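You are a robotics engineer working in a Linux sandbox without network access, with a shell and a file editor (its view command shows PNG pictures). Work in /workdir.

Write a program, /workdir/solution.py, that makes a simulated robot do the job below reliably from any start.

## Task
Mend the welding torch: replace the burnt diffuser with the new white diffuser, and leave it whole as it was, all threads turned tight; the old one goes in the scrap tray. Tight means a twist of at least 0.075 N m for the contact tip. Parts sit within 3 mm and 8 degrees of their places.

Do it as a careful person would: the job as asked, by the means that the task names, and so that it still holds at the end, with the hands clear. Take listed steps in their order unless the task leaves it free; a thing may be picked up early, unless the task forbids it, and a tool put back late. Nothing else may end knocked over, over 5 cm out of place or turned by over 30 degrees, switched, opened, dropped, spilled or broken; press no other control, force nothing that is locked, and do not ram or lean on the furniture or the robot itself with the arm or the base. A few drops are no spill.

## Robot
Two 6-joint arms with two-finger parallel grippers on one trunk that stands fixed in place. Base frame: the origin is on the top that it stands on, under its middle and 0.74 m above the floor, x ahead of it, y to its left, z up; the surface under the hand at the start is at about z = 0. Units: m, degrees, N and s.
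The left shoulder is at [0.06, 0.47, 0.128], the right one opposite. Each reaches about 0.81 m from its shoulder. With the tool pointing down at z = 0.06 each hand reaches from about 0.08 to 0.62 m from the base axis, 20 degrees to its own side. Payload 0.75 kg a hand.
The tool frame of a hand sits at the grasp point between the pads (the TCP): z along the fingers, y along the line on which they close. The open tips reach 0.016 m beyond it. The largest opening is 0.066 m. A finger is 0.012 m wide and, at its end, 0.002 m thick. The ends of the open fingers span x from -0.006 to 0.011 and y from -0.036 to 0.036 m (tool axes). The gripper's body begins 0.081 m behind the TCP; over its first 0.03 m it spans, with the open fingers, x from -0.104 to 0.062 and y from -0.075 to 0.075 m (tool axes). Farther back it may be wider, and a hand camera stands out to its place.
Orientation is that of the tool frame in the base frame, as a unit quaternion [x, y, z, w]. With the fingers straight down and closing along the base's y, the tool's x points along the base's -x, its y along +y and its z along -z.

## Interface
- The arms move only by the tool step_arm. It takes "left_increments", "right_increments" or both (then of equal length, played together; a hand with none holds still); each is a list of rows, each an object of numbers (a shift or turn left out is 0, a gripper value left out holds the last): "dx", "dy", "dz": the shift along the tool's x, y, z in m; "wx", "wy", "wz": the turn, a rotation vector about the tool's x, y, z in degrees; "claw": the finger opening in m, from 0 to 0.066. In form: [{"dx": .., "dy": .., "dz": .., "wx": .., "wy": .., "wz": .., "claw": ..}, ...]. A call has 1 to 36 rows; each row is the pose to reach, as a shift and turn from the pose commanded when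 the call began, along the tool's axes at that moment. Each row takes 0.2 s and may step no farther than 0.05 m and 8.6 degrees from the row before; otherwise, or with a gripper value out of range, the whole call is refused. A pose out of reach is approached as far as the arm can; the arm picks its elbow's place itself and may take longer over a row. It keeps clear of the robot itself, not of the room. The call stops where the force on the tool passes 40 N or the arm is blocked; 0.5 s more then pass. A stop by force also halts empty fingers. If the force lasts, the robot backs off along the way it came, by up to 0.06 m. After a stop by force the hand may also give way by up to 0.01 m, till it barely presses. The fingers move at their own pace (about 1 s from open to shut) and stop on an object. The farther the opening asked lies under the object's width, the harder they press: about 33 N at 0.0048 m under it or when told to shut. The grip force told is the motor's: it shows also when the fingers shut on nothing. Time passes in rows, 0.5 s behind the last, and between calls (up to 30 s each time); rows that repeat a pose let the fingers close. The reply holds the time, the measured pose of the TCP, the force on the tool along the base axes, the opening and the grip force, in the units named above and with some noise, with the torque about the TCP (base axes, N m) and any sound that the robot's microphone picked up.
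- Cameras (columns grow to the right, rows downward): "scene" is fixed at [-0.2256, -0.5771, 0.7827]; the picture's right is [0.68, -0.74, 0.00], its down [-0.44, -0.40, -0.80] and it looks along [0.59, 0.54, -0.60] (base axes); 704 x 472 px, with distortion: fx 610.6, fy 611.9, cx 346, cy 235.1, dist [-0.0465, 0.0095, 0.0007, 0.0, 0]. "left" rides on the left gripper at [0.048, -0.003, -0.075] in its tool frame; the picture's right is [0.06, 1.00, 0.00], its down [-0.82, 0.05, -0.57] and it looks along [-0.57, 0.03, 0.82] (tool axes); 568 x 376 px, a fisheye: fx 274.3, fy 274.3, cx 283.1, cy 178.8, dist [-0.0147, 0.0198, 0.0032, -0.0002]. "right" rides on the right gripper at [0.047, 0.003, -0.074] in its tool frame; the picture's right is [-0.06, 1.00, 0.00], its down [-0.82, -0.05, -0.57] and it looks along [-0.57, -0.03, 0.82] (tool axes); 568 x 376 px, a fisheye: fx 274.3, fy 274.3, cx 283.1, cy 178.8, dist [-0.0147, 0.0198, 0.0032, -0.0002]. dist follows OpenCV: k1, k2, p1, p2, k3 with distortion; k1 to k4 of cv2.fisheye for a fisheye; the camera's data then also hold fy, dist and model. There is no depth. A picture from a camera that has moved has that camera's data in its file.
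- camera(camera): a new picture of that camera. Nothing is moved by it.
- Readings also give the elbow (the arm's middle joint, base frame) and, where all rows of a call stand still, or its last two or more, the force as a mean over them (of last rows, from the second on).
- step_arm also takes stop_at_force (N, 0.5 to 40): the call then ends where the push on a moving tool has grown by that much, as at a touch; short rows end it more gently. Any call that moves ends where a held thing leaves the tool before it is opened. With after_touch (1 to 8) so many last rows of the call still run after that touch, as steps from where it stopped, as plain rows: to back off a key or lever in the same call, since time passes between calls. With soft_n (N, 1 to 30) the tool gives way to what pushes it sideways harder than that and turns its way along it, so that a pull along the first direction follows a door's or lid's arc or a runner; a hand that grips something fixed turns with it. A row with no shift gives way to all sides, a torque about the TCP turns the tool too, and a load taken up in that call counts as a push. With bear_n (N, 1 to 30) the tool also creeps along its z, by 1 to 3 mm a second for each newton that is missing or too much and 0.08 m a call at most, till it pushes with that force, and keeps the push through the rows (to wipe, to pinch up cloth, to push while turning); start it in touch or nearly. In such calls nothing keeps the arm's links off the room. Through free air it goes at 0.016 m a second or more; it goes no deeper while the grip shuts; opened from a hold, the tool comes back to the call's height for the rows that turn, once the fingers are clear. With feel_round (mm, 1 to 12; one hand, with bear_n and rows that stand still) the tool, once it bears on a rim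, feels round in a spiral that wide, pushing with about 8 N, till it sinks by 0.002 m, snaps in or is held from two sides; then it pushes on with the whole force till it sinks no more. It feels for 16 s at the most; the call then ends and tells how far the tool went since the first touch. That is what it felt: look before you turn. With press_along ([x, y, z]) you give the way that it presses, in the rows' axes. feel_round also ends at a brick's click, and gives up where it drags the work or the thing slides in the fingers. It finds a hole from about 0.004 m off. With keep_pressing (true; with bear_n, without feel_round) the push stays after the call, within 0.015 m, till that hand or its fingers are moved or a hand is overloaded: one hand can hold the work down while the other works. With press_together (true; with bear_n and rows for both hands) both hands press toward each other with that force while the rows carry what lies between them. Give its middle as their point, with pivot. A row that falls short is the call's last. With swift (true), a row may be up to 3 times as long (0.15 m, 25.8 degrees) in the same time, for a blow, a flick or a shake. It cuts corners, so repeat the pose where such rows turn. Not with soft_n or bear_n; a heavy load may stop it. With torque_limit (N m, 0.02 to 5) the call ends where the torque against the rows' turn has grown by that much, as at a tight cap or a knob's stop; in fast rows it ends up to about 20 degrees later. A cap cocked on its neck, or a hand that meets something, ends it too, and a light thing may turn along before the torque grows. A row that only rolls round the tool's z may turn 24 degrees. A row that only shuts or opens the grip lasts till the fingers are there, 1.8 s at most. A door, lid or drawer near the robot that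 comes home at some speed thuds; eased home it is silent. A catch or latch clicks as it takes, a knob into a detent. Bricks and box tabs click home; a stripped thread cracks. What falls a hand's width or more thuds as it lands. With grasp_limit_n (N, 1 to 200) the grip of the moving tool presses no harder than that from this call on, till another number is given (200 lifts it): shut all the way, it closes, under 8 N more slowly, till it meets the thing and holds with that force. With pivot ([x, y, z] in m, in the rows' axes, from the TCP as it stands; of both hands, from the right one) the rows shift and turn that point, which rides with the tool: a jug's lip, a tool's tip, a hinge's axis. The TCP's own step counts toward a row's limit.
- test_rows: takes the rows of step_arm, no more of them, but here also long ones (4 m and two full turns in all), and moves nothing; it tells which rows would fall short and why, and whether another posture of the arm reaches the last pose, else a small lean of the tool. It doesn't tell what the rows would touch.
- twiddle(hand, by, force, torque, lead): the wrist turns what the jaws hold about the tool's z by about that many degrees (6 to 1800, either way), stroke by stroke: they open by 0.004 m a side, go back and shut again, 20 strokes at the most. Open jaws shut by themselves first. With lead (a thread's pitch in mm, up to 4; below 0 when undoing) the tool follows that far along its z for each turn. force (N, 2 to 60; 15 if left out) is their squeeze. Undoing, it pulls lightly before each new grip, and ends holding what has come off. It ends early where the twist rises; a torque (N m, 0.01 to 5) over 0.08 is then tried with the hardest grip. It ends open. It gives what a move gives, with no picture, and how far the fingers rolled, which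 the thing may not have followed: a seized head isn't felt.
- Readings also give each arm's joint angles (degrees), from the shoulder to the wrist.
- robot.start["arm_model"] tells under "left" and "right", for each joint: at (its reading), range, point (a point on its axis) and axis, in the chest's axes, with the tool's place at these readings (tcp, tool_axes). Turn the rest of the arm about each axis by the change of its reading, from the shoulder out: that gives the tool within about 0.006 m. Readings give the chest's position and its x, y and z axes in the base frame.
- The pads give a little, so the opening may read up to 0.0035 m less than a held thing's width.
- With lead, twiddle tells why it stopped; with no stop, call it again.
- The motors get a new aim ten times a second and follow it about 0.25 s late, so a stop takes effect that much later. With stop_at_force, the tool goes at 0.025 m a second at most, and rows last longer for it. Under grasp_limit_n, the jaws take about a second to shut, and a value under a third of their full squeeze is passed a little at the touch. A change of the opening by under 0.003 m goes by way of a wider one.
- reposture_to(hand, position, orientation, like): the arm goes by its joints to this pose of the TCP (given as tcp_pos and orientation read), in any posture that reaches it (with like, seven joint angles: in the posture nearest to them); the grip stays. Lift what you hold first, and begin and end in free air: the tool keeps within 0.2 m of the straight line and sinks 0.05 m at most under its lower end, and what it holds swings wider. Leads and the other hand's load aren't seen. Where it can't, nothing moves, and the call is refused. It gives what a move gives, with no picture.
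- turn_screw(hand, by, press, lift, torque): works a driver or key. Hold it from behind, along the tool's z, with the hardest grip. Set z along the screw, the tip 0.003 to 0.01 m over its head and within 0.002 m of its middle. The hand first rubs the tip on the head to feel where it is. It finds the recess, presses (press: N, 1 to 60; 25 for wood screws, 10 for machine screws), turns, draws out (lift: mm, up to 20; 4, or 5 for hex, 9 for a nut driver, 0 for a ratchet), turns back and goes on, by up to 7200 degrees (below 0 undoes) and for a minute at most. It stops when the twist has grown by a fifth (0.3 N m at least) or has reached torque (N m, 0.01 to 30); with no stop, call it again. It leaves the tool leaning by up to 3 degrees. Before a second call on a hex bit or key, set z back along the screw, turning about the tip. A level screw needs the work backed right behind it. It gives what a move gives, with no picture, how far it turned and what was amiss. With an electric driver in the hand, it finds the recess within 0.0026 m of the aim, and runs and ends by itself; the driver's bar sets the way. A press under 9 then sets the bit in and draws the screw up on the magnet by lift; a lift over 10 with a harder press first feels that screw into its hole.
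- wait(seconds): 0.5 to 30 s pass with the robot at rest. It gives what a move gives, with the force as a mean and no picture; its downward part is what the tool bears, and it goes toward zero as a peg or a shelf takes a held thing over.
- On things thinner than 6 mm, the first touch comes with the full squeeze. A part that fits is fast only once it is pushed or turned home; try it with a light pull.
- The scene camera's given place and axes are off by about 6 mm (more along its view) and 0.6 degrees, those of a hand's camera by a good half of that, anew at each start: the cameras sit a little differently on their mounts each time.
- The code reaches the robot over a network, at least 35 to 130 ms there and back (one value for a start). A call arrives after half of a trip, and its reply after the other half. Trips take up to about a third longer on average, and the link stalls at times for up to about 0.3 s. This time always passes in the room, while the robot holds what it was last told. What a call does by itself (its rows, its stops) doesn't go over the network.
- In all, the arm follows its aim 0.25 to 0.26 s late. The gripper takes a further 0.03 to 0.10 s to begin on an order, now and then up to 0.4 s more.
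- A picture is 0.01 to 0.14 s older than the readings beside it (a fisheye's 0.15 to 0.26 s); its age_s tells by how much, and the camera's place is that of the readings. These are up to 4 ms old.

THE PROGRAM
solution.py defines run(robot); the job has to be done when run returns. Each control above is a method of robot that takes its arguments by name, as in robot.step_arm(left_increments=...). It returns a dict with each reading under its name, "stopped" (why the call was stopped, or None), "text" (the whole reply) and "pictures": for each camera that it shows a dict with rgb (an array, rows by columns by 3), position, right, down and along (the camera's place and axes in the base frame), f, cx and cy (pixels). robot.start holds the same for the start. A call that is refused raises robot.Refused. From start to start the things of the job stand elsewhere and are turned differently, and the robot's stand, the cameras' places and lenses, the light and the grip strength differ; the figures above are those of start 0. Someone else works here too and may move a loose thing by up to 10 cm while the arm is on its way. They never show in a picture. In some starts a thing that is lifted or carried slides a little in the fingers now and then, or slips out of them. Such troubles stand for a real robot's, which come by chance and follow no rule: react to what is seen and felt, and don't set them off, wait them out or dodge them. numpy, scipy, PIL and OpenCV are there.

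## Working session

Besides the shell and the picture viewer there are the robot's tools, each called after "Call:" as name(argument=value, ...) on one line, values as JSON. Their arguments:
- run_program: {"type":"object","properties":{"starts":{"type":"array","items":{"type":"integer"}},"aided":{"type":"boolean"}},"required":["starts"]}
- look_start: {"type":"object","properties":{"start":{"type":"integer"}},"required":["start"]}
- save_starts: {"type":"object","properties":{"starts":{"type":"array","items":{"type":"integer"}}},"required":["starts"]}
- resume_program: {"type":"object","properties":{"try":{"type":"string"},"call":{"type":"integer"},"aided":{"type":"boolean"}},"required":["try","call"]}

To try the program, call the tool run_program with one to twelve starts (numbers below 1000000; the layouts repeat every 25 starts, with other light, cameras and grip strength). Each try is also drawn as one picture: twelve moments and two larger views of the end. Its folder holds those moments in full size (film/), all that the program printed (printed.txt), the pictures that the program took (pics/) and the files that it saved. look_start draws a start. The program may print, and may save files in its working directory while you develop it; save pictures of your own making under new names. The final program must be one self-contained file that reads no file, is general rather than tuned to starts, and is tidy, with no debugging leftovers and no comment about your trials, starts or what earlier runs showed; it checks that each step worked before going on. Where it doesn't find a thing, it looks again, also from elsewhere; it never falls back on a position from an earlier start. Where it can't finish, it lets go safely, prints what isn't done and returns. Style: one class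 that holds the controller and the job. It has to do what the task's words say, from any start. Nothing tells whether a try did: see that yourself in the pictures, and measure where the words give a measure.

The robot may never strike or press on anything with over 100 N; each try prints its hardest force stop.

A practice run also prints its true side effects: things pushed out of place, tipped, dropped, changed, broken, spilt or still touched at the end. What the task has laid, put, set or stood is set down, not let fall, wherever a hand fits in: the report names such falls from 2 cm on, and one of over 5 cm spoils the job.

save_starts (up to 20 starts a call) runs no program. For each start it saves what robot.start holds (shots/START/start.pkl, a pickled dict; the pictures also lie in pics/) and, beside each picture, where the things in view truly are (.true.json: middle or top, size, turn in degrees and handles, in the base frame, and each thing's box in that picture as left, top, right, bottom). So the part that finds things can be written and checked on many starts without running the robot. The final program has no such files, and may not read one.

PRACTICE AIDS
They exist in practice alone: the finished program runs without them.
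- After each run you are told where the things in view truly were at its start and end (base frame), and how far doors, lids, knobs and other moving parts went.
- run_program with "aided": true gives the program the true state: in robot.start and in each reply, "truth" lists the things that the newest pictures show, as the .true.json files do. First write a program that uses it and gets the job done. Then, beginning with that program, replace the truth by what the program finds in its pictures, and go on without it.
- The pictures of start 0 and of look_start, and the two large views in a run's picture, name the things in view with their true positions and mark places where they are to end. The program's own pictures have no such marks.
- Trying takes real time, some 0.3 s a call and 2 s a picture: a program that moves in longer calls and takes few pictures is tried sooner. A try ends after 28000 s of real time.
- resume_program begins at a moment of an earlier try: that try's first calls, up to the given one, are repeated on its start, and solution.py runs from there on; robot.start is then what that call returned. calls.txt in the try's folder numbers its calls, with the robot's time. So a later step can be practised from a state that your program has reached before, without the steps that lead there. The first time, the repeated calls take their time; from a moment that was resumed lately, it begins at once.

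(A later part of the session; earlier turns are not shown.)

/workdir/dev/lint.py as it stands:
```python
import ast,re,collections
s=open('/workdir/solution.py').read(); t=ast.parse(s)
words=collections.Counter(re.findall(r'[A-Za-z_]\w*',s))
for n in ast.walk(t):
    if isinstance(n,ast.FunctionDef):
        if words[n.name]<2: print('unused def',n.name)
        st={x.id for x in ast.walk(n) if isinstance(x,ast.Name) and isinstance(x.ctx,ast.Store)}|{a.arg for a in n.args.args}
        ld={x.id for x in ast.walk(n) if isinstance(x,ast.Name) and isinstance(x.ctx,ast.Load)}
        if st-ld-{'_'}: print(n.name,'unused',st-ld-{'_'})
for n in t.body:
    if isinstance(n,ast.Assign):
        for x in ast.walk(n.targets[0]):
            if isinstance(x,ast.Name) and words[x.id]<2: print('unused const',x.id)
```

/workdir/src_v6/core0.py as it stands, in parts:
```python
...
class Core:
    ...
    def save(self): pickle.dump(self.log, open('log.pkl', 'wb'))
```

```bash
cd /workdir && sed -n 1180,1576p solution.py
```

```text
        access = self.reach_for(arm, name, grasp)
        self.grip(arm, name)
        if not self.lift(arm, name, access.away):
            raise RuntimeError("the %s doesn't come off" % name)

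    def hover(self, arm, goal, roll=None):
        """Takes the held part to over its place. Gives the access to it."""
        name = arm.part
        for _ in range(4):
            grasp, access = arm.grasp, self.access(arm, name, goal, arm.grasp, False, roll)
            if access is None:
                raise RuntimeError("the %s can't be brought to its place" % name)
            self.go(arm, access.hover)
            picture = self.look(arm)
            if self.in_tray(goal) and not self.tray_in_place(picture):
                self.check_tray(arm)
                goal = self.scrap_place()
            elif grasp is arm.grasp and norm(self.joints(arm) - access.hover) < 0.2:
                return access
        raise RuntimeError("the %s couldn't be lined up with its place" % name)

    def insert(self, arm, goal, roll=None):
        """Lowers the held part onto the table, or onto or into the torch, till it rests there. Gives that place."""
        def at(height, offset=(0, 0)):
            return frame(UP * (height - seat)) @ access.place @ frame((*offset, 0)) @ inv(arm.grasp)

        def lower(height, step, offset=(0, 0), force=None):
            return height + self.feed(arm, at(height, offset), -step * UP, arm.grasp[:3, 3], force)

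        def draw_back(offset):
            self.feed(arm, at(STEM_TOP + 0.005, offset), 0.005 * UP, arm.grasp[:3, 3])

        name, seat, access = arm.part, goal[2, 3], self.hover(arm, goal, roll)
        beside = (0, 0.005 * (name == TIP))
        self.settle(arm, at(seat + access.away[2], beside), arm.grasp[:3, 3], 0.0015)
        if not self.on_torch(goal):
            if lower(seat + 0.006, 0.012) < seat + 0.008:
                lower(seat - 0.008, 0.003)
            return access.place
        if name == TIP:  # a touch beside the thread's mouth tells how far the tip stands out of the fingers
            lower(STEM_TOP + 0.012, 0.01, beside)
            rim = lower(STEM_TOP - 0.007, 0.004, beside)
            if rim < STEM_TOP - 0.0055:
                raise RuntimeError("the tip missed the torch")
            arm.grasp = arm.grasp @ frame(UP * (STEM_TOP - rim))
            draw_back(beside)
        elif lower(STEM_TOP + 0.005, 0.01) > STEM_TOP + 0.009:
            raise RuntimeError("the %s met something over the torch" % name)
        for offset in 0.0015 * np.array([(0, 0), (0, 0), (1, 0), (-1, 0), (0, 1), (0, -1), (2, 0), (-2, 0)]):
            self.look(arm)
            self.settle(arm, at(STEM_TOP + 0.004, offset), arm.grasp[:3, 3], 0.0004)
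            if lower(seat - 0.006, 0.003, offset) < STEM_TOP - (0.0018 if name == TIP else 0.012):
                break
            draw_back(offset)
        else:
            raise RuntimeError("the %s doesn't go on" % name)
        if name == NOZZLE and "snap" not in self.now["text"]:
            lower(seat - 0.015, 0.004, force=PUSH)
        return access.place

    def let_go(self, arm, name):
        """Opens the fingers from a part that rests in its place and draws them away."""
        self.relax(arm)
        arm.part = None
        self.jaws(arm, PARTS[name].width + SPARE)
        self.feed(arm, frame(UP * (PARTS[name].length - PARTS[name].hold + 0.024)) @ self.pose(arm), 0.015 * UP)

    def put(self, arm, goal):
        """Sets the held part down and sees where it then is."""
        name, scrapping = arm.part, self.in_tray(goal)
        if scrapping:
            self.check_tray(arm)
        place = self.insert(arm, self.scrap_place() if scrapping else goal)
        self.note_place(name, place)
        self.let_go(arm, name)
        if not self.spot(self.look(arm), name, place[:3, 3], 0.08):
            self.find(name)
        if scrapping:
            self.check_tray(arm)

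    def free_arms(self):
        return [arm for arm in self.arms if not arm.part]

    def carry(self, name, goal, arms):
        """Takes a part to a place with a single grip, if one of the arms can. Tells whether it did."""
        plan = self.plan(arms, name, self.find(name), goal)
        if plan:
            self.pick(plan.arm, name, plan.grasp)
            self.put(plan.arm, goal)
        return bool(plan)

    def fitting_cost(self, **supposed):
        """What it would cost the helper to bring the new diffuser to the torch, with things as supposed."""
        places, self.places = self.places, dict(self.places, **supposed)
        plan = NEW in places and not self.seated(NEW) and self.plan([self.helper], NEW, places[NEW], SEATS[NEW])
        self.places = places
        return plan.cost if plan else np.inf

    def set_aside(self, name, takers, goal, budget=np.inf):
        """Sets a part on a free spot from which one of the takers can bring it to the goal, if both ways
        together cost less than the budget. A lying part may also be laid another way. Tells whether it did."""
        holder = next((arm for arm in self.arms if arm.part == name), None)
        source = self.pose(holder) @ holder.grasp if holder else self.find(name)
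        taking = holder or self.plan(self.free_arms(), name, source)
        if not taking or not holder and taking.cost > budget:
            return False
        options, fitting = [], np.inf if name == NEW else self.fitting_cost()
        for spot in self.free_spots(name, (source[:3, 3] + goal[:3, 3]) / 2, lies(source)):
            there = (self.access(holder, name, spot, holder.grasp, False) if holder
                     else self.plan(self.free_arms(), name, source, spot))
            back = there and self.plan(takers, name, spot, goal)
            if back and (fitting == np.inf or self.fitting_cost(**{name: spot}) < fitting + 0.3):
                options.append((there.cost + back.cost + 0.05 * len(options), spot))
                if len(options) > min(2 * min(cost for cost, _ in options), 8):
                    break
        cost, spot = min(options, key=lambda option: option[0], default=(np.inf, None))
        if cost >= budget:
            return False
        if holder:
            self.put(holder, spot)
        return bool(holder) or self.carry(name, spot, self.free_arms())

    def ease(self, name, goal, arms):
        """Moves a part to a free spot if its way to the goal is barred for the arms, or much easier from there."""
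        plan = self.plan(arms, name, self.find(name), goal)
        if not plan or plan.cost > 1.2:
            self.set_aside(name, arms, goal, plan.cost - 0.4 if plan else np.inf)

    def bring(self, name, goal):
        """Takes a part to a place with the free hands, if need be by way of another. Tells whether it did.
        If there is no way, a loose part is forgotten, so that it will be looked for anew."""
        self.ease(name, goal, self.free_arms())
        brought = self.carry(name, goal, self.free_arms())
        if not brought and not self.seated(name):
            del self.places[name]
        return brought

    # ---- The tip's thread ----

    def roll_room(self, arm, way):
        """How far the wrist can still roll by whole flats of the tip: undoing for way 1, tightening for -1."""
        return 60 * int((arm.limits[5, 1] - 0.15 - way * self.joints(arm)[5]) / np.radians(60))

    def regrip(self, arm, way):
        """Opens from the tip, rolls back to make room for another stroke that way, and grips it again."""
        self.relax(arm)
        self.jaws(arm, PARTS[TIP].width + 0.011)
        back = -way * self.roll_room(arm, -way)
        self.roll(arm, back)
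        self.places[TIP] = self.places[TIP] @ spin(back)
        self.settle(arm, self.places[TIP] @ inv(self.grasp_for(TIP, 0)), PARTS[TIP].pad, 0.001)
        self.grip(arm, TIP)

    def note_turn(self, degrees):
        """Moves the tip's noted place along its thread."""
        height = self.places[TIP][2, 3]
        rise = np.clip(height + PITCH * degrees / 360, SEATS[TIP][2, 3], TIP_LOOSE[2, 3]) - height
        self.places[TIP] = frame(UP * rise) @ self.places[TIP] @ spin(degrees)

    def turns_in(self):
        return (TIP_LOOSE[2, 3] - self.places[TIP][2, 3]) / PITCH

    def draw_tip(self, arm, height):
        """Pulls lightly at the gripped tip, straight up. Tells whether it came out of its thread."""
        self.relax(arm)
        if self.feed(arm, frame(UP * height) @ self.pose(arm), 0.004 * UP, arm.grasp[:3, 3]) > 0.003:
            self.relax(arm)
            return False
        arm.part = TIP
        self.handled.add(TIP)
        del self.places[TIP]
        self.check_hold(arm)
        return True

    def unscrew(self, arm):
        """Turns the tip out stroke by stroke till it comes with a light pull, and keeps hold of it."""
        loose = not self.home(TIP)
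        self.reach_for(arm, TIP, self.grasp_for(TIP, 0), roll=45 if loose else -135)
        self.grip(arm, TIP)
        if loose and self.roll(arm, -120):  # a thread that has barely taken can block when turned back
            self.note_turn(-120)
        for _ in range(14):
            stroke = self.roll_room(arm, 1)
            if not self.roll(arm, stroke):
                raise RuntimeError("the tip doesn't turn")
            self.note_turn(stroke)
            if self.turns_in() < 0.1 and self.draw_tip(arm, 0.015):
                return
            self.regrip(arm, 1)
        raise RuntimeError("the tip doesn't come out")

    def wind(self, arm, stroke):
        """Turns the tip in by a stroke, or where it binds in small steps till it is tight. Tells whether it is."""
        start, left = self.joints(arm)[5], stroke
        for _ in range(8):
            if left < 3:
                break
            creeping = not self.roll(arm, -left, pace=6, torque_limit=0.07) or self.twist(arm) > BINDING
            for count in range(75 * creeping):
                self.roll(arm, -2)
                if self.twist(arm) > TIGHT:
                    self.note_turn(np.degrees(self.joints(arm)[5] - start))
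                    return True
                if count > 4 and self.twist(arm) < BINDING or self.joints(arm)[5] < arm.limits[5, 0] + 0.08:
                    break
            left = stroke - np.degrees(start - self.joints(arm)[5])
        self.note_turn(left - stroke)
        return False

    def pinch(self, arm, pose):
        """Pinches the diffuser lightly, so that it comes to lie midway between the fingers at a pose."""
        def aside():
            return abs(apply(inv(pose) @ self.pose(arm), PARTS[NEW].pad)[1])

        for _ in range(20):
            if aside() > 0.00015:
                self.steer(arm, pose, PARTS[NEW].pad)
                continue
            self.jaws(arm, PARTS[NEW].width - 0.003)
            exact = aside() < 0.00022
            self.jaws(arm, PARTS[NEW].width + SPARE)
            if exact:
                return

    def centre_diffuser(self, arm):
        """Pinches the diffuser from two sides, each time lined up by a grip on the tip, which it ends with."""
        for turn in (90, -90):
            self.roll(arm, turn)
            self.note_turn(turn)
            self.relax(arm)
            held = self.pose(arm)
            lowered = frame(UP * (SEATS[NEW][2, 3] + PARTS[NEW].hold - apply(held, PARTS[NEW].pad)[2])) @ held
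            self.jaws(arm, PARTS[NEW].width + SPARE)
            self.feed(arm, lowered, -0.012 * UP)
            self.pinch(arm, lowered)
            self.feed(arm, held, 0.012 * UP)
            self.settle(arm, held, PARTS[TIP].pad, 0.001)
            self.grip(arm, TIP)

    def tighten(self, arm):
        """Turns the gripped tip in till it is tight.

        The first stroke is a short one, so that the last begins well before the tip binds. A diffuser that
        sits off centre lets the tip run on past its seat, so it is centred on the way, and again if need be."""
        for count in range(16):
            tight = self.wind(arm, 240 if round(3 * self.turns_in()) % 2 else 120)
            overrun = tight and self.turns_in() > OVERRUN and count < 11
            if tight and not overrun:
                return
            if not tight and not count and self.draw_tip(arm, 0.008):
                raise RuntimeError("the tip's thread didn't take")
            if overrun:
                self.regrip(arm, 1)
                self.roll(arm, 180)
                self.note_turn(180)
            if overrun or round(3 * self.turns_in()) == 9:
                self.centre_diffuser(arm)
            self.regrip(arm, -1)
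        raise RuntimeError("the tip doesn't get tight")

    def screw_in(self, arm):
        """Starts the tip in its thread and turns it in till it is tight."""
        square = self.grasp_for(TIP, 0)
        if not arm.part and not self.seated(TIP) and not self.bring(TIP, TIP_LOOSE):
            raise RuntimeError("the tip can't be brought back to the torch")
        if arm.part and norm(gap(arm.grasp, square) * [0.04, 0.04, 0, 1, 1, 0.7]) > 0.003:
            self.put(arm, TIP_LOOSE)
        if arm.part:
            self.note_place(TIP, self.insert(arm, TIP_LOOSE, roll=135))
            arm.part = None
        else:
            self.reach_for(arm, TIP, square, roll=135)
            self.grip(arm, TIP)
        self.tighten(arm)
        self.let_go(arm, TIP)
        if self.places[TIP][2, 3] > SEATS[TIP][2, 3] + 0.002:
            self.unscrew(arm)
            raise RuntimeError("the tip bound before it was home")
        self.tight = True

    # ---- The job ----

    def scrap_place(self):
        return self.find("tray") @ frame(UP * 0.004)

    def in_tray(self, place):
        return "tray" in self.places and (np.abs((inv(self.places["tray"]) @ place)[:2, 3]) < (0.05, 0.06)).all()

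    def scrapped(self):
        return OLD in self.places and self.in_tray(self.places[OLD])

    def prepare(self):
        """Makes sure that both arms are calibrated, every thing's place is known and each arm has its task."""
        self.hold_still()
        for arm in self.arms:
            if not arm.tied:
                self.survey(arm)
        for name in ("leaflet", "tray", *PARTS):
            if not any(arm.part == name for arm in self.arms):
                self.find(name)
        if not self.turner:
            ways = [self.access(arm, TIP, SEATS[TIP], self.grasp_for(TIP, 0), True) for arm in self.arms]
            self.turner = self.arms[int(np.argmin([way.cost if way else np.inf for way in ways]))]
            self.helper = self.other(self.turner)
        for arm in self.arms:
            if arm.part and (arm.part != TIP or arm is self.helper):
                if not self.set_aside(arm.part, self.arms, self.scrap_place() if arm.part == OLD else SEATS[arm.part]):
                    raise RuntimeError("there is no place to set the %s down" % arm.part)

    def swap_diffusers(self):
        """One hand takes the tip out and holds it while the other changes the diffusers."""
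        if self.seated(TIP):
            if self.seated(NOZZLE):
                self.ease(NEW, SEATS[NEW], [self.helper])
                if not self.set_aside(NOZZLE, self.arms, SEATS[NOZZLE]):
                    raise RuntimeError("there is no way to take the nozzle off")
            self.ease(NEW, SEATS[NEW], [self.helper])
            self.unscrew(self.turner)
        if self.seated(OLD):
            if not self.carry(OLD, self.scrap_place(), self.free_arms()):
                self.set_aside(OLD, self.arms, self.scrap_place())
        if self.seated(OLD) or not self.bring(NEW, SEATS[NEW]):
            if self.turner.part:
                self.put(self.turner, TIP_LOOSE)
            raise RuntimeError("one hand alone can't swap the diffusers")
        if not self.home(NEW):
            raise RuntimeError("the new diffuser isn't home")

    def mend(self):
        """Does what is left of the job, from whatever state it is in."""
        self.prepare()
        if not self.home(NEW):
            self.swap_diffusers()
        if not self.tight:
            self.screw_in(self.turner)
        if not self.home(NOZZLE):
            self.bring(NOZZLE, SEATS[NOZZLE])
        if not self.scrapped():
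            self.bring(OLD, self.scrap_place())
        if self.undone():
            raise RuntimeError("not done yet: " + self.undone())

    def undone(self):
        steps = {"the new diffuser isn't on": self.home(NEW),
                 "the tip isn't tightened": self.tight,
                 "the nozzle isn't back on": self.tight and self.home(NOZZLE),
                 "the old diffuser isn't in the tray": self.scrapped()}
        return "; ".join(step for step, done in steps.items() if not done)

    def back_off(self, arm):
        """After a step has failed, frees a hand from the work and draws it up. Its posture is shunned from then on."""
        if arm.bound_for is not None and not arm.resting:
            arm.shunned.append(arm.bound_for)
        self.now = self.robot.wait(seconds=0.5)
        self.attempt(self.check_hold, arm)
        if not arm.resting and self.pose(arm)[2, 3] < 0.26:
            self.relax(arm)
            if not arm.part and self.opening(arm) < 0.03:
                self.jaws(arm, self.opening(arm) + SPARE)
            sleeved = arm.part == NOZZLE and norm(self.pose(arm)[:2, 3]) < 0.02
            goal = frame(arm.way_out * (0.095 if sleeved else 0.045)) @ self.pose(arm)
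            self.feed(arm, goal, 0.012 * arm.way_out, force=2 * PULL * sleeved)

    def put_away(self, arm):
        """Sets down what a hand still holds and takes it clear of the work."""
        if arm.part == TIP and not self.seated(NOZZLE):
            self.attempt(self.put, arm, TIP_LOOSE)
        for spot in self.free_spots(arm.part, self.pose(arm)[:3, 3], True) if arm.part else ():
            if arm.part and self.access(arm, arm.part, spot, arm.grasp, False):
                self.attempt(self.put, arm, spot)
        self.rest(arm)

    def attempt(self, step, *arguments):
        """Runs a step. Tells whether it worked, and prints why if it didn't."""
        try:
            step(*arguments)
        except (RuntimeError, self.robot.Refused) as trouble:
            print("Trouble:", trouble)
            self.troubles.append(str(trouble))
            return False
        return True

    def run(self):
        while not self.attempt(self.mend):
            hopeless = self.troubles.count(self.troubles[-1]) > 4 or len(self.troubles) > 20
            for arm in self.arms:
                self.attempt(self.back_off, arm)
            if hopeless:
                break
        for arm in sorted(self.arms, key=lambda arm: arm.resting):
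            self.attempt(self.put_away, arm)
        print("Not done: " + self.undone() if self.undone() else "The torch is mended.")


def run(robot):
    TorchRepair(robot).run()
```

```bash
cd /workdir && tail -c 200 src/c_vision.py | cat -A | tail -4; head -3 src/d_plan.py | cat -A; cat dev/build.py
```

```text
    if share > max(0.7, kept + 0.25):$
                arm.grasp = inv(pose) @ slid$
                self.note("GRASP changed", name, round(share, 2), round(kept, 2), (arm.grasp[:3, 3] * 1e3).round(1))$
    # ---- Planning ----$
$
    def distances(self, points, ignore=(), only=SHAPES):$
import sys,re,ast
parts=['a_head','b_arm','c_vision','d_plan','e_find','f_job']
def source(): return ''.join(open(f'/workdir/src/{p}.py').read().rstrip('\n')+'\n'+('\n' if p in('a_head','b_arm') else '') for p in parts)
def final():
    s=source(); lines=s.split('\n'); drop=set()
    for n in ast.walk(ast.parse(s)):
        if isinstance(n,ast.Expr) and isinstance(n.value,ast.Call) and isinstance(n.value.func,ast.Attribute) and n.value.func.attr in('note','mark') \
           or isinstance(n,ast.FunctionDef) and n.name in('note','mark'): drop|=set(range(n.lineno-1,n.end_lineno))
    s='\n'.join(l for i,l in enumerate(lines) if i not in drop)
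    s=re.sub(r'\n{3,}(?=    )','\n\n',s)
    return s+open('/workdir/src/z_tail.py').read()
if __name__=='__main__':
    s=source()
    if sys.argv[1]=='dev':
        w=open('/workdir/src/devwrap.py').read()
        rs=[a for a in sys.argv[2:] if a.endswith('.pkl')]; ex=[a for a in sys.argv[2:] if a.endswith('.py')]
        w=w.replace('RESUME = None','RESUME = '+repr(['/workdir/'+r for r in rs]))
        s+=w+''.join('\n'+open(e).read() for e in ex)
    else: s=final()
    open('/workdir/solution.py','w').write(s); compile(s,'s','exec'); print(len(s.split('\n')),'lines')
```

```bash
cd /workdir && sed -i "s/if p in('a_head','b_arm') else/if p in('a_head','b_arm','c_vision') else/" dev/build.py && python3 dev/build.py final && python3 dev/lint.py; grep -n -B2 -A1 "# ---- " solution.py | head -60; cp solution.py final_v3.py; rm -rf src_v6; cp -r src src_v6; md5sum solution.py
```

```text
1577 lines
unused def __init__
225-        self.tight = False
226-
227:    # ---- Arms ----
228-
--
347-        return leant
348-
349:    # ---- Moving ----
350-
--
517-        self.travel(arm, goal, claw)
518-
519:    # ---- Seeing ----
520-
--
757-                arm.grasp = inv(pose) @ slid
758-
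759:    # ---- Planning ----
760-
--
893-        return spots * (name != TIP or not lying) + laid * bool(lying)
894-
895:    # ---- Finding ----
896-
--
1116-                    self.note_place(name, place)
1117-
1118:    # ---- Handling ----
1119-
--
1316-        return brought
1317-
1318:    # ---- The tip's thread ----
1319-
--
1459-        self.tight = True
1460-
1461:    # ---- The job ----
1462-
70f9fd9f15462e4940327101cfda5552  solution.py
```

Call:
run_program(starts=[200,201,202,203,204,205,206,207,208,209,210,211])

```text
start 200: the program ran to its end; ended at 756 s after 505 calls; force stops 0; side effects: none; picture: runs/046_start200/film.png
truly, at the start (base frame, m): white diffuser middle [0.354, 0.126, 0.02], turned -41.0 degrees; contact tip middle [0.31, 0.15, 0.163], turned -90.0 degrees; gas nozzle middle [0.31, 0.15, 0.145], turned -90.0 degrees; torch scrap top [0.26, -0.09, 0.004], turned -90.0 degrees; torch leaflet middle [0.513, 0.069, 0.133], turned -92.0 degrees
truly, at the end (base frame, m): contact tip middle [0.31, 0.15, 0.163], turned 149.0 degrees; gas nozzle middle [0.311, 0.15, 0.145], turned -94.0 degrees; burnt diffuser middle [0.261, -0.09, 0.016], turned 19.0 degrees; torch scrap top [0.26, -0.09, 0.004], turned -90.0 degrees
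The torch is mended.

start 201: the program ran to its end; ended at 630 s after 410 calls; force stops 0; side effects: none; picture: runs/046_start201/film.png
truly, at the start (base frame, m): white diffuser middle [0.253, 0.089, 0.012], turned -171.0 degrees; contact tip middle [0.31, 0.05, 0.163], turned -90.0 degrees; gas nozzle middle [0.31, 0.05, 0.145], turned -90.0 degrees; torch scrap top [0.26, -0.19, 0.004], turned -90.0 degrees; torch leaflet middle [0.512, -0.027, 0.133], turned -105.0 degrees; scrap tray middle [0.26, -0.19, 0.015], turned -90.0 degrees
truly, at the end (base frame, m): contact tip middle [0.31, 0.05, 0.163], turned 138.0 degrees; gas nozzle middle [0.31, 0.05, 0.145], turned -97.0 degrees; burnt diffuser middle [0.258, -0.19, 0.016], turned -100.0 degrees; torch scrap top [0.26, -0.19, 0.004], turned -90.0 degrees; scrap tray middle [0.26, -0.19, 0.015], turned -90.0 degrees
The torch is mended.

start 202: the program ran to its end; ended at 701 s after 437 calls; force stops 0; side effects: none; picture: runs/046_start202/film.png
truly, at the start (base frame, m): white diffuser middle [0.335, 0.137, 0.02], turned 96.0 degrees; contact tip middle [0.31, 0.15, 0.163], turned -90.0 degrees; gas nozzle middle [0.31, 0.15, 0.145], turned -90.0 degrees; torch scrap top [0.26, -0.09, 0.004], turned -90.0 degrees; torch leaflet middle [0.523, 0.208, 0.133], turned -91.0 degrees
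truly, at the end (base frame, m): contact tip middle [0.31, 0.15, 0.163], turned 150.0 degrees; gas nozzle middle [0.311, 0.15, 0.145], turned -91.0 degrees; burnt diffuser middle [0.261, -0.087, 0.016], turned 120.0 degrees; torch scrap top [0.26, -0.09, 0.004], turned -90.0 degrees; torch leaflet middle [0.523, 0.208, 0.133], turned -91.0 degrees
The torch is mended.

start 203: the program ran to its end; ended at 655 s after 434 calls; force stops 0; side effects: none; picture: runs/046_start203/film.png
truly, at the start (base frame, m): white diffuser middle [0.325, 0.04, 0.02], turned -46.0 degrees; contact tip middle [0.36, 0.05, 0.163], turned -90.0 degrees; gas nozzle middle [0.36, 0.05, 0.145], turned -90.0 degrees; torch scrap top [0.31, -0.19, 0.004], turned -90.0 degrees; scrap tray middle [0.31, -0.19, 0.015], turned -90.0 degrees; torch leaflet middle [0.529, 0.002, 0.133], turned -79.0 degrees
truly, at the end (base frame, m): contact tip middle [0.36, 0.05, 0.163], turned 141.0 degrees; gas nozzle middle [0.36, 0.05, 0.145], turned -93.0 degrees; burnt diffuser middle [0.311, -0.189, 0.016], turned -109.0 degrees; torch scrap top [0.31, -0.19, 0.004], turned -90.0 degrees; scrap tray middle [0.31, -0.19, 0.015], turned -90.0 degrees
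The torch is mended.

start 204: the program ran to its end; ended at 832 s after 501 calls; force stops 0; side effects: none; picture: runs/046_start204/film.png
truly, at the start (base frame, m): white diffuser middle [0.352, 0.163, 0.009], turned -169.0 degrees; gas nozzle middle [0.36, 0.1, 0.145], turned -90.0 degrees; torch scrap top [0.31, -0.14, 0.004], turned -90.0 degrees; torch leaflet middle [0.587, 0.128, 0.133], turned -94.0 degrees
truly, at the end (base frame, m): contact tip middle [0.36, 0.1, 0.163], turned 150.0 degrees; gas nozzle middle [0.36, 0.1, 0.146], turned -94.0 degrees; burnt diffuser middle [0.311, -0.138, 0.016], turned -52.0 degrees; torch scrap top [0.31, -0.14, 0.004], turned -90.0 degrees; scrap tray middle [0.31, -0.14, 0.015], turned -90.0 degrees
Trouble: the new diffuser is no longer where it was
Trouble: the fingers missed the new diffuser
The torch is mended.

start 205: the program ran to its end; ended at 750 s after 530 calls; force stops 0; side effects: none; picture: runs/046_start205/film.png
truly, at the start (base frame, m): white diffuser middle [0.32, 0.115, 0.026], turned -70.0 degrees; gas nozzle middle [0.36, -0.05, 0.145], turned -90.0 degrees; torch scrap top [0.31, -0.29, 0.004], turned -90.0 degrees; scrap tray middle [0.31, -0.29, 0.015], turned -90.0 degrees; torch leaflet middle [0.523, -0.098, 0.133], turned -94.0 degrees
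truly, at the end (base frame, m): white diffuser middle [0.36, -0.05, 0.137], turned -91.0 degrees; gas nozzle middle [0.361, -0.049, 0.145], turned -83.0 degrees; burnt diffuser middle [0.312, -0.288, 0.016], turned -111.0 degrees; torch scrap top [0.31, -0.29, 0.004], turned -90.0 degrees; scrap tray middle [0.31, -0.29, 0.015], turned -90.0 degrees
The torch is mended.

start 206: the program ran to its end; ended at 674 s after 455 calls; force stops 0; side effects: none; picture: runs/046_start206/film.png
truly, at the start (base frame, m): white diffuser middle [0.35, 0.229, 0.012], turned -147.0 degrees; contact tip middle [0.31, 0.1, 0.163], turned -90.0 degrees; gas nozzle middle [0.31, 0.1, 0.145], turned -90.0 degrees; torch scrap top [0.26, -0.14, 0.004], turned -90.0 degrees; torch leaflet middle [0.547, 0.111, 0.133], turned -79.0 degrees
truly, at the end (base frame, m): contact tip middle [0.31, 0.1, 0.163], turned 150.0 degrees; gas nozzle middle [0.31, 0.101, 0.145], turned -89.0 degrees; burnt diffuser middle [0.261, -0.136, 0.016], turned -139.0 degrees; torch scrap top [0.26, -0.14, 0.004], turned -90.0 degrees; scrap tray middle [0.26, -0.14, 0.015], turned -90.0 degrees
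Trouble: the new diffuser is no longer where it was
The torch is mended.

start 207: the program ran to its end; ended at 852 s after 495 calls; force stops 0; side effects: none; picture: runs/046_start207/film.png
truly, at the start (base frame, m): white diffuser middle [0.283, 0.08, 0.012], turned 94.0 degrees; contact tip middle [0.26, 0.0, 0.163], turned -90.0 degrees; gas nozzle middle [0.26, 0.0, 0.145], turned -90.0 degrees; torch scrap top [0.21, -0.24, 0.004], turned -90.0 degrees; torch leaflet middle [0.48, -0.098, 0.133], turned -97.0 degrees; scrap tray middle [0.21, -0.24, 0.015], turned -90.0 degrees
truly, at the end (base frame, m): white diffuser middle [0.26, -0.001, 0.137], turned 2.0 degrees; gas nozzle middle [0.261, 0.0, 0.145], turned 50.0 degrees; burnt diffuser middle [0.213, -0.238, 0.016], turned -99.0 degrees; torch scrap top [0.21, -0.24, 0.004], turned -90.0 degrees; scrap tray middle [0.21, -0.24, 0.015], turned -90.0 degrees
Trouble: the right arm was stopped
Trouble: the nozzle slipped out of the fingers
The torch is mended.

start 208: the program ran to its end; ended at 669 s after 415 calls; force stops 0; side effects: none; picture: runs/046_start208/film.png
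truly, at the start (base frame, m): white diffuser middle [0.332, 0.058, 0.012], turned 23.0 degrees; contact tip middle [0.26, 0.05, 0.163], turned -90.0 degrees; gas nozzle middle [0.26, 0.05, 0.145], turned -90.0 degrees; torch scrap top [0.21, -0.19, 0.004], turned -90.0 degrees; torch leaflet middle [0.468, 0.172, 0.133], turned -87.0 degrees; scrap tray middle [0.21, -0.19, 0.015], turned -90.0 degrees
truly, at the end (base frame, m): contact tip middle [0.26, 0.05, 0.163], turned 111.0 degrees; gas nozzle middle [0.26, 0.05, 0.145], turned -81.0 degrees; burnt diffuser middle [0.211, -0.186, 0.016], turned -89.0 degrees; torch scrap top [0.21, -0.19, 0.004], turned -90.0 degrees; scrap tray middle [0.21, -0.19, 0.015], turned -90.0 degrees
The torch is mended.

start 209: the program ran to its end; ended at 652 s after 442 calls; force stops 0; side effects: none; picture: runs/046_start209/film.png
truly, at the start (base frame, m): white diffuser middle [0.33, 0.161, 0.012], turned -126.0 degrees; contact tip middle [0.31, 0.0, 0.163], turned -90.0 degrees; gas nozzle middle [0.31, 0.0, 0.145], turned -90.0 degrees; torch scrap top [0.26, -0.24, 0.004], turned -90.0 degrees; scrap tray middle [0.26, -0.24, 0.015], turned -90.0 degrees; torch leaflet middle [0.488, -0.003, 0.133], turned -95.0 degrees
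truly, at the end (base frame, m): contact tip middle [0.31, 0.0, 0.163], turned 122.0 degrees; gas nozzle middle [0.311, -0.001, 0.145], turned -85.0 degrees; burnt diffuser middle [0.261, -0.241, 0.016], turned -102.0 degrees; torch scrap top [0.26, -0.24, 0.004], turned -90.0 degrees; scrap tray middle [0.26, -0.24, 0.015], turned -90.0 degrees
The torch is mended.

start 210: the program ran to its end; ended at 698 s after 463 calls; force stops 0; side effects: none; picture: runs/046_start210/film.png
truly, at the start (base frame, m): white diffuser middle [0.215, 0.283, 0.026], turned 80.0 degrees; contact tip middle [0.26, 0.05, 0.163], turned -90.0 degrees; gas nozzle middle [0.26, 0.05, 0.145], turned -90.0 degrees; torch scrap top [0.21, -0.19, 0.004], turned -90.0 degrees; torch leaflet middle [0.474, -0.041, 0.133], turned -100.0 degrees; scrap tray middle [0.21, -0.19, 0.015], turned -90.0 degrees
truly, at the end (base frame, m): contact tip middle [0.26, 0.05, 0.163], turned 149.0 degrees; gas nozzle middle [0.26, 0.05, 0.145], turned -91.0 degrees; burnt diffuser middle [0.21, -0.187, 0.016], turned -109.0 degrees; torch scrap top [0.21, -0.19, 0.004], turned -90.0 degrees; scrap tray middle [0.21, -0.19, 0.015], turned -90.0 degrees
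The torch is mended.

start 211: the program ran to its end; ended at 739 s after 478 calls; force stops 0; side effects: none; picture: runs/046_start211/film.png
truly, at the start (base frame, m): white diffuser middle [0.132, 0.126, 0.012], turned -156.0 degrees; contact tip middle [0.21, 0.05, 0.163], turned -90.0 degrees; gas nozzle middle [0.21, 0.05, 0.145], turned -90.0 degrees; torch scrap top [0.16, -0.19, 0.004], turned -90.0 degrees; torch leaflet middle [0.385, -0.041, 0.133], turned -94.0 degrees; scrap tray middle [0.16, -0.19, 0.015], turned -90.0 degrees
truly, at the end (base frame, m): contact tip middle [0.21, 0.05, 0.163], turned 142.0 degrees; gas nozzle middle [0.21, 0.05, 0.145], turned -87.0 degrees; burnt diffuser middle [0.16, -0.187, 0.016], turned -89.0 degrees; torch scrap top [0.16, -0.19, 0.004], turned -90.0 degrees; scrap tray middle [0.16, -0.19, 0.015], turned -90.0 degrees
The torch is mended.
```

View /workdir/runs/046_start207/film.png

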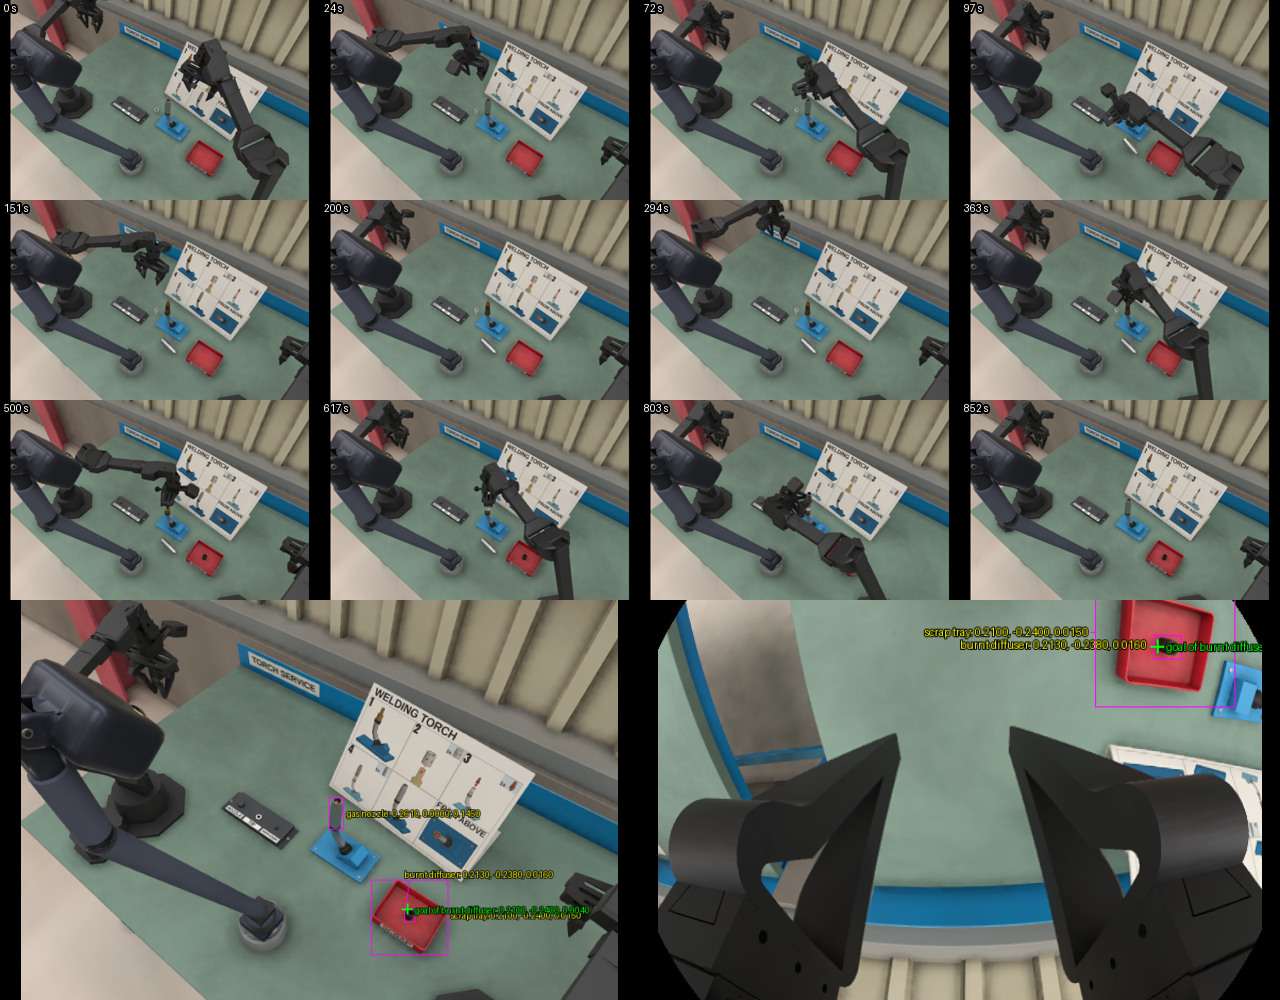

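View /workdir/runs/046_start204/film.png

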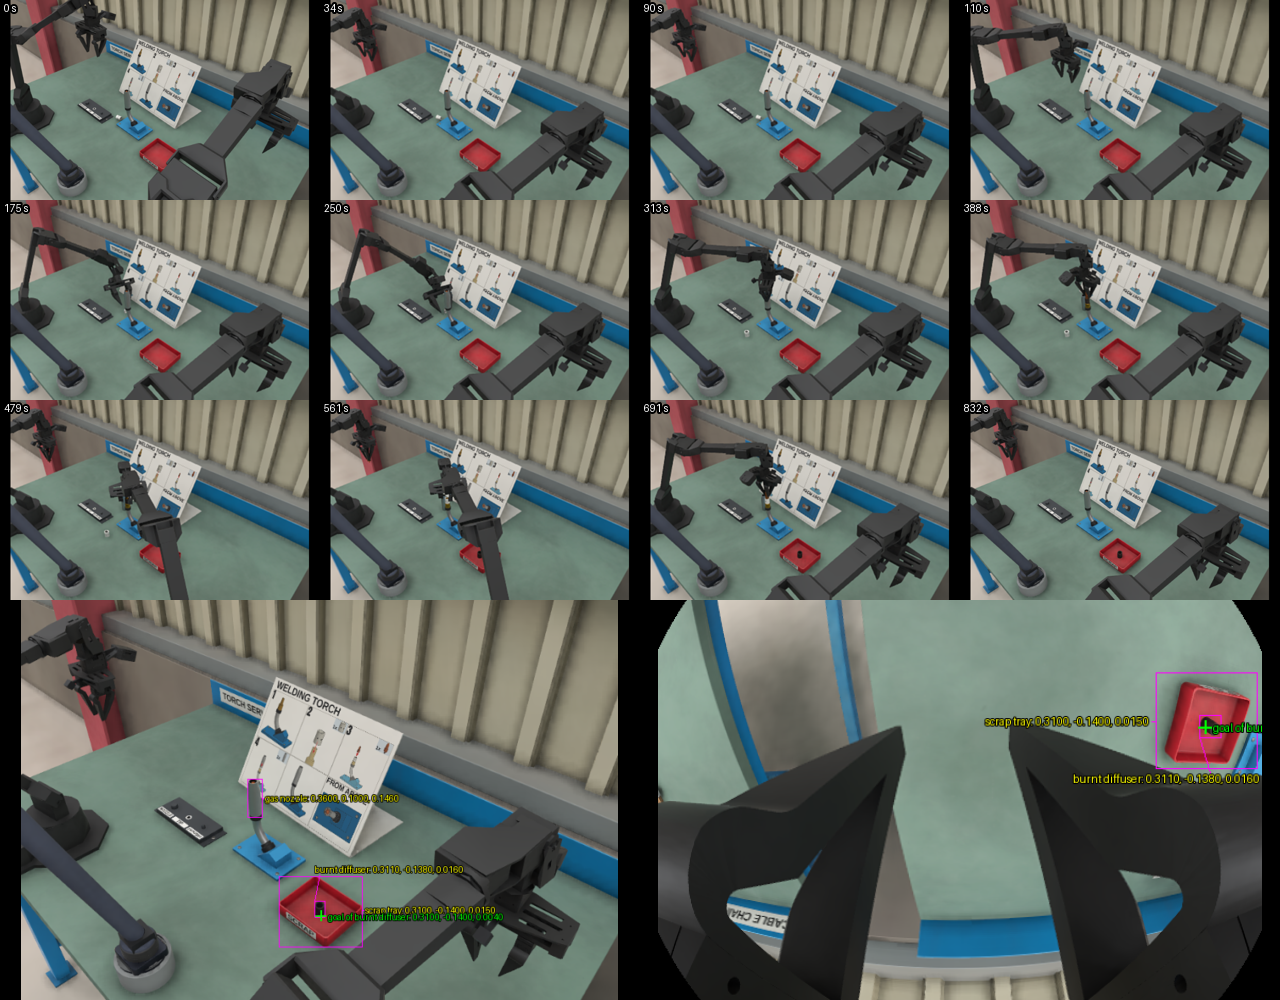

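```bash
cd /workdir; ls runs/046_start207 runs/046_start207/film; cat runs/046_start207/printed.txt; head -30 runs/046_start207/calls.txt; grep -n -i "stop\|block\|thud\|short" runs/046_start207/calls.txt | head -20
```

```text
runs/046_start207:
calls.txt
film
film.png
pics
printed.txt
solution.py

runs/046_start207/film:
00_0s.png
01_24s.png
02_72s.png
03_97s.png
04_151s.png
05_200s.png
06_294s.png
07_363s.png
08_500s.png
09_617s.png
10_803s.png
11_852s.png
Trouble: the right arm was stopped
Trouble: the nozzle slipped out of the fingers
The torch is mended.
1 0.8 s reposture_to
2 1.6 s reposture_to
3 5.2 s step_arm
4 6.6 s step_arm
5 10.4 s step_arm
6 11.4 s wait
7 11.5 s camera
8 15.1 s step_arm
9 16.2 s wait
10 16.2 s camera
11 24.5 s step_arm
12 25.6 s wait
13 25.6 s camera
14 33.4 s step_arm
15 38.7 s step_arm
16 39.8 s wait
17 39.8 s camera
18 43.8 s step_arm
19 44.9 s wait
20 44.9 s camera
21 53.1 s step_arm
22 54.2 s wait
23 54.3 s camera
24 66.4 s step_arm
25 67.4 s wait
26 67.5 s camera
27 68.8 s step_arm
28 70.0 s step_arm
29 71.1 s step_arm
30 72.3 s step_arm
```

```bash
cd /workdir && cat > dev/ends.py <<'E'
import sys,glob
from PIL import Image,ImageDraw
run=sys.argv[1]
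ds=sorted(glob.glob(f'runs/{run}_start*'))
W,H=426,286
out=Image.new('RGB',(W*3,H*((len(ds)+2)//3)))
for i,d in enumerate(ds):
    im=Image.open(d+'/film.png').convert('RGB').crop((20,600,620,1000)).resize((W,H),Image.LANCZOS)
    ImageDraw.Draw(im).text((4,4),d.split('start')[-1],fill=(255,255,0))
    out.paste(im,(i%3*W,i//3*H))
out.save(f'ends_{run}.png')
E
python3 dev/ends.py 046
```

```text
(no output)
```

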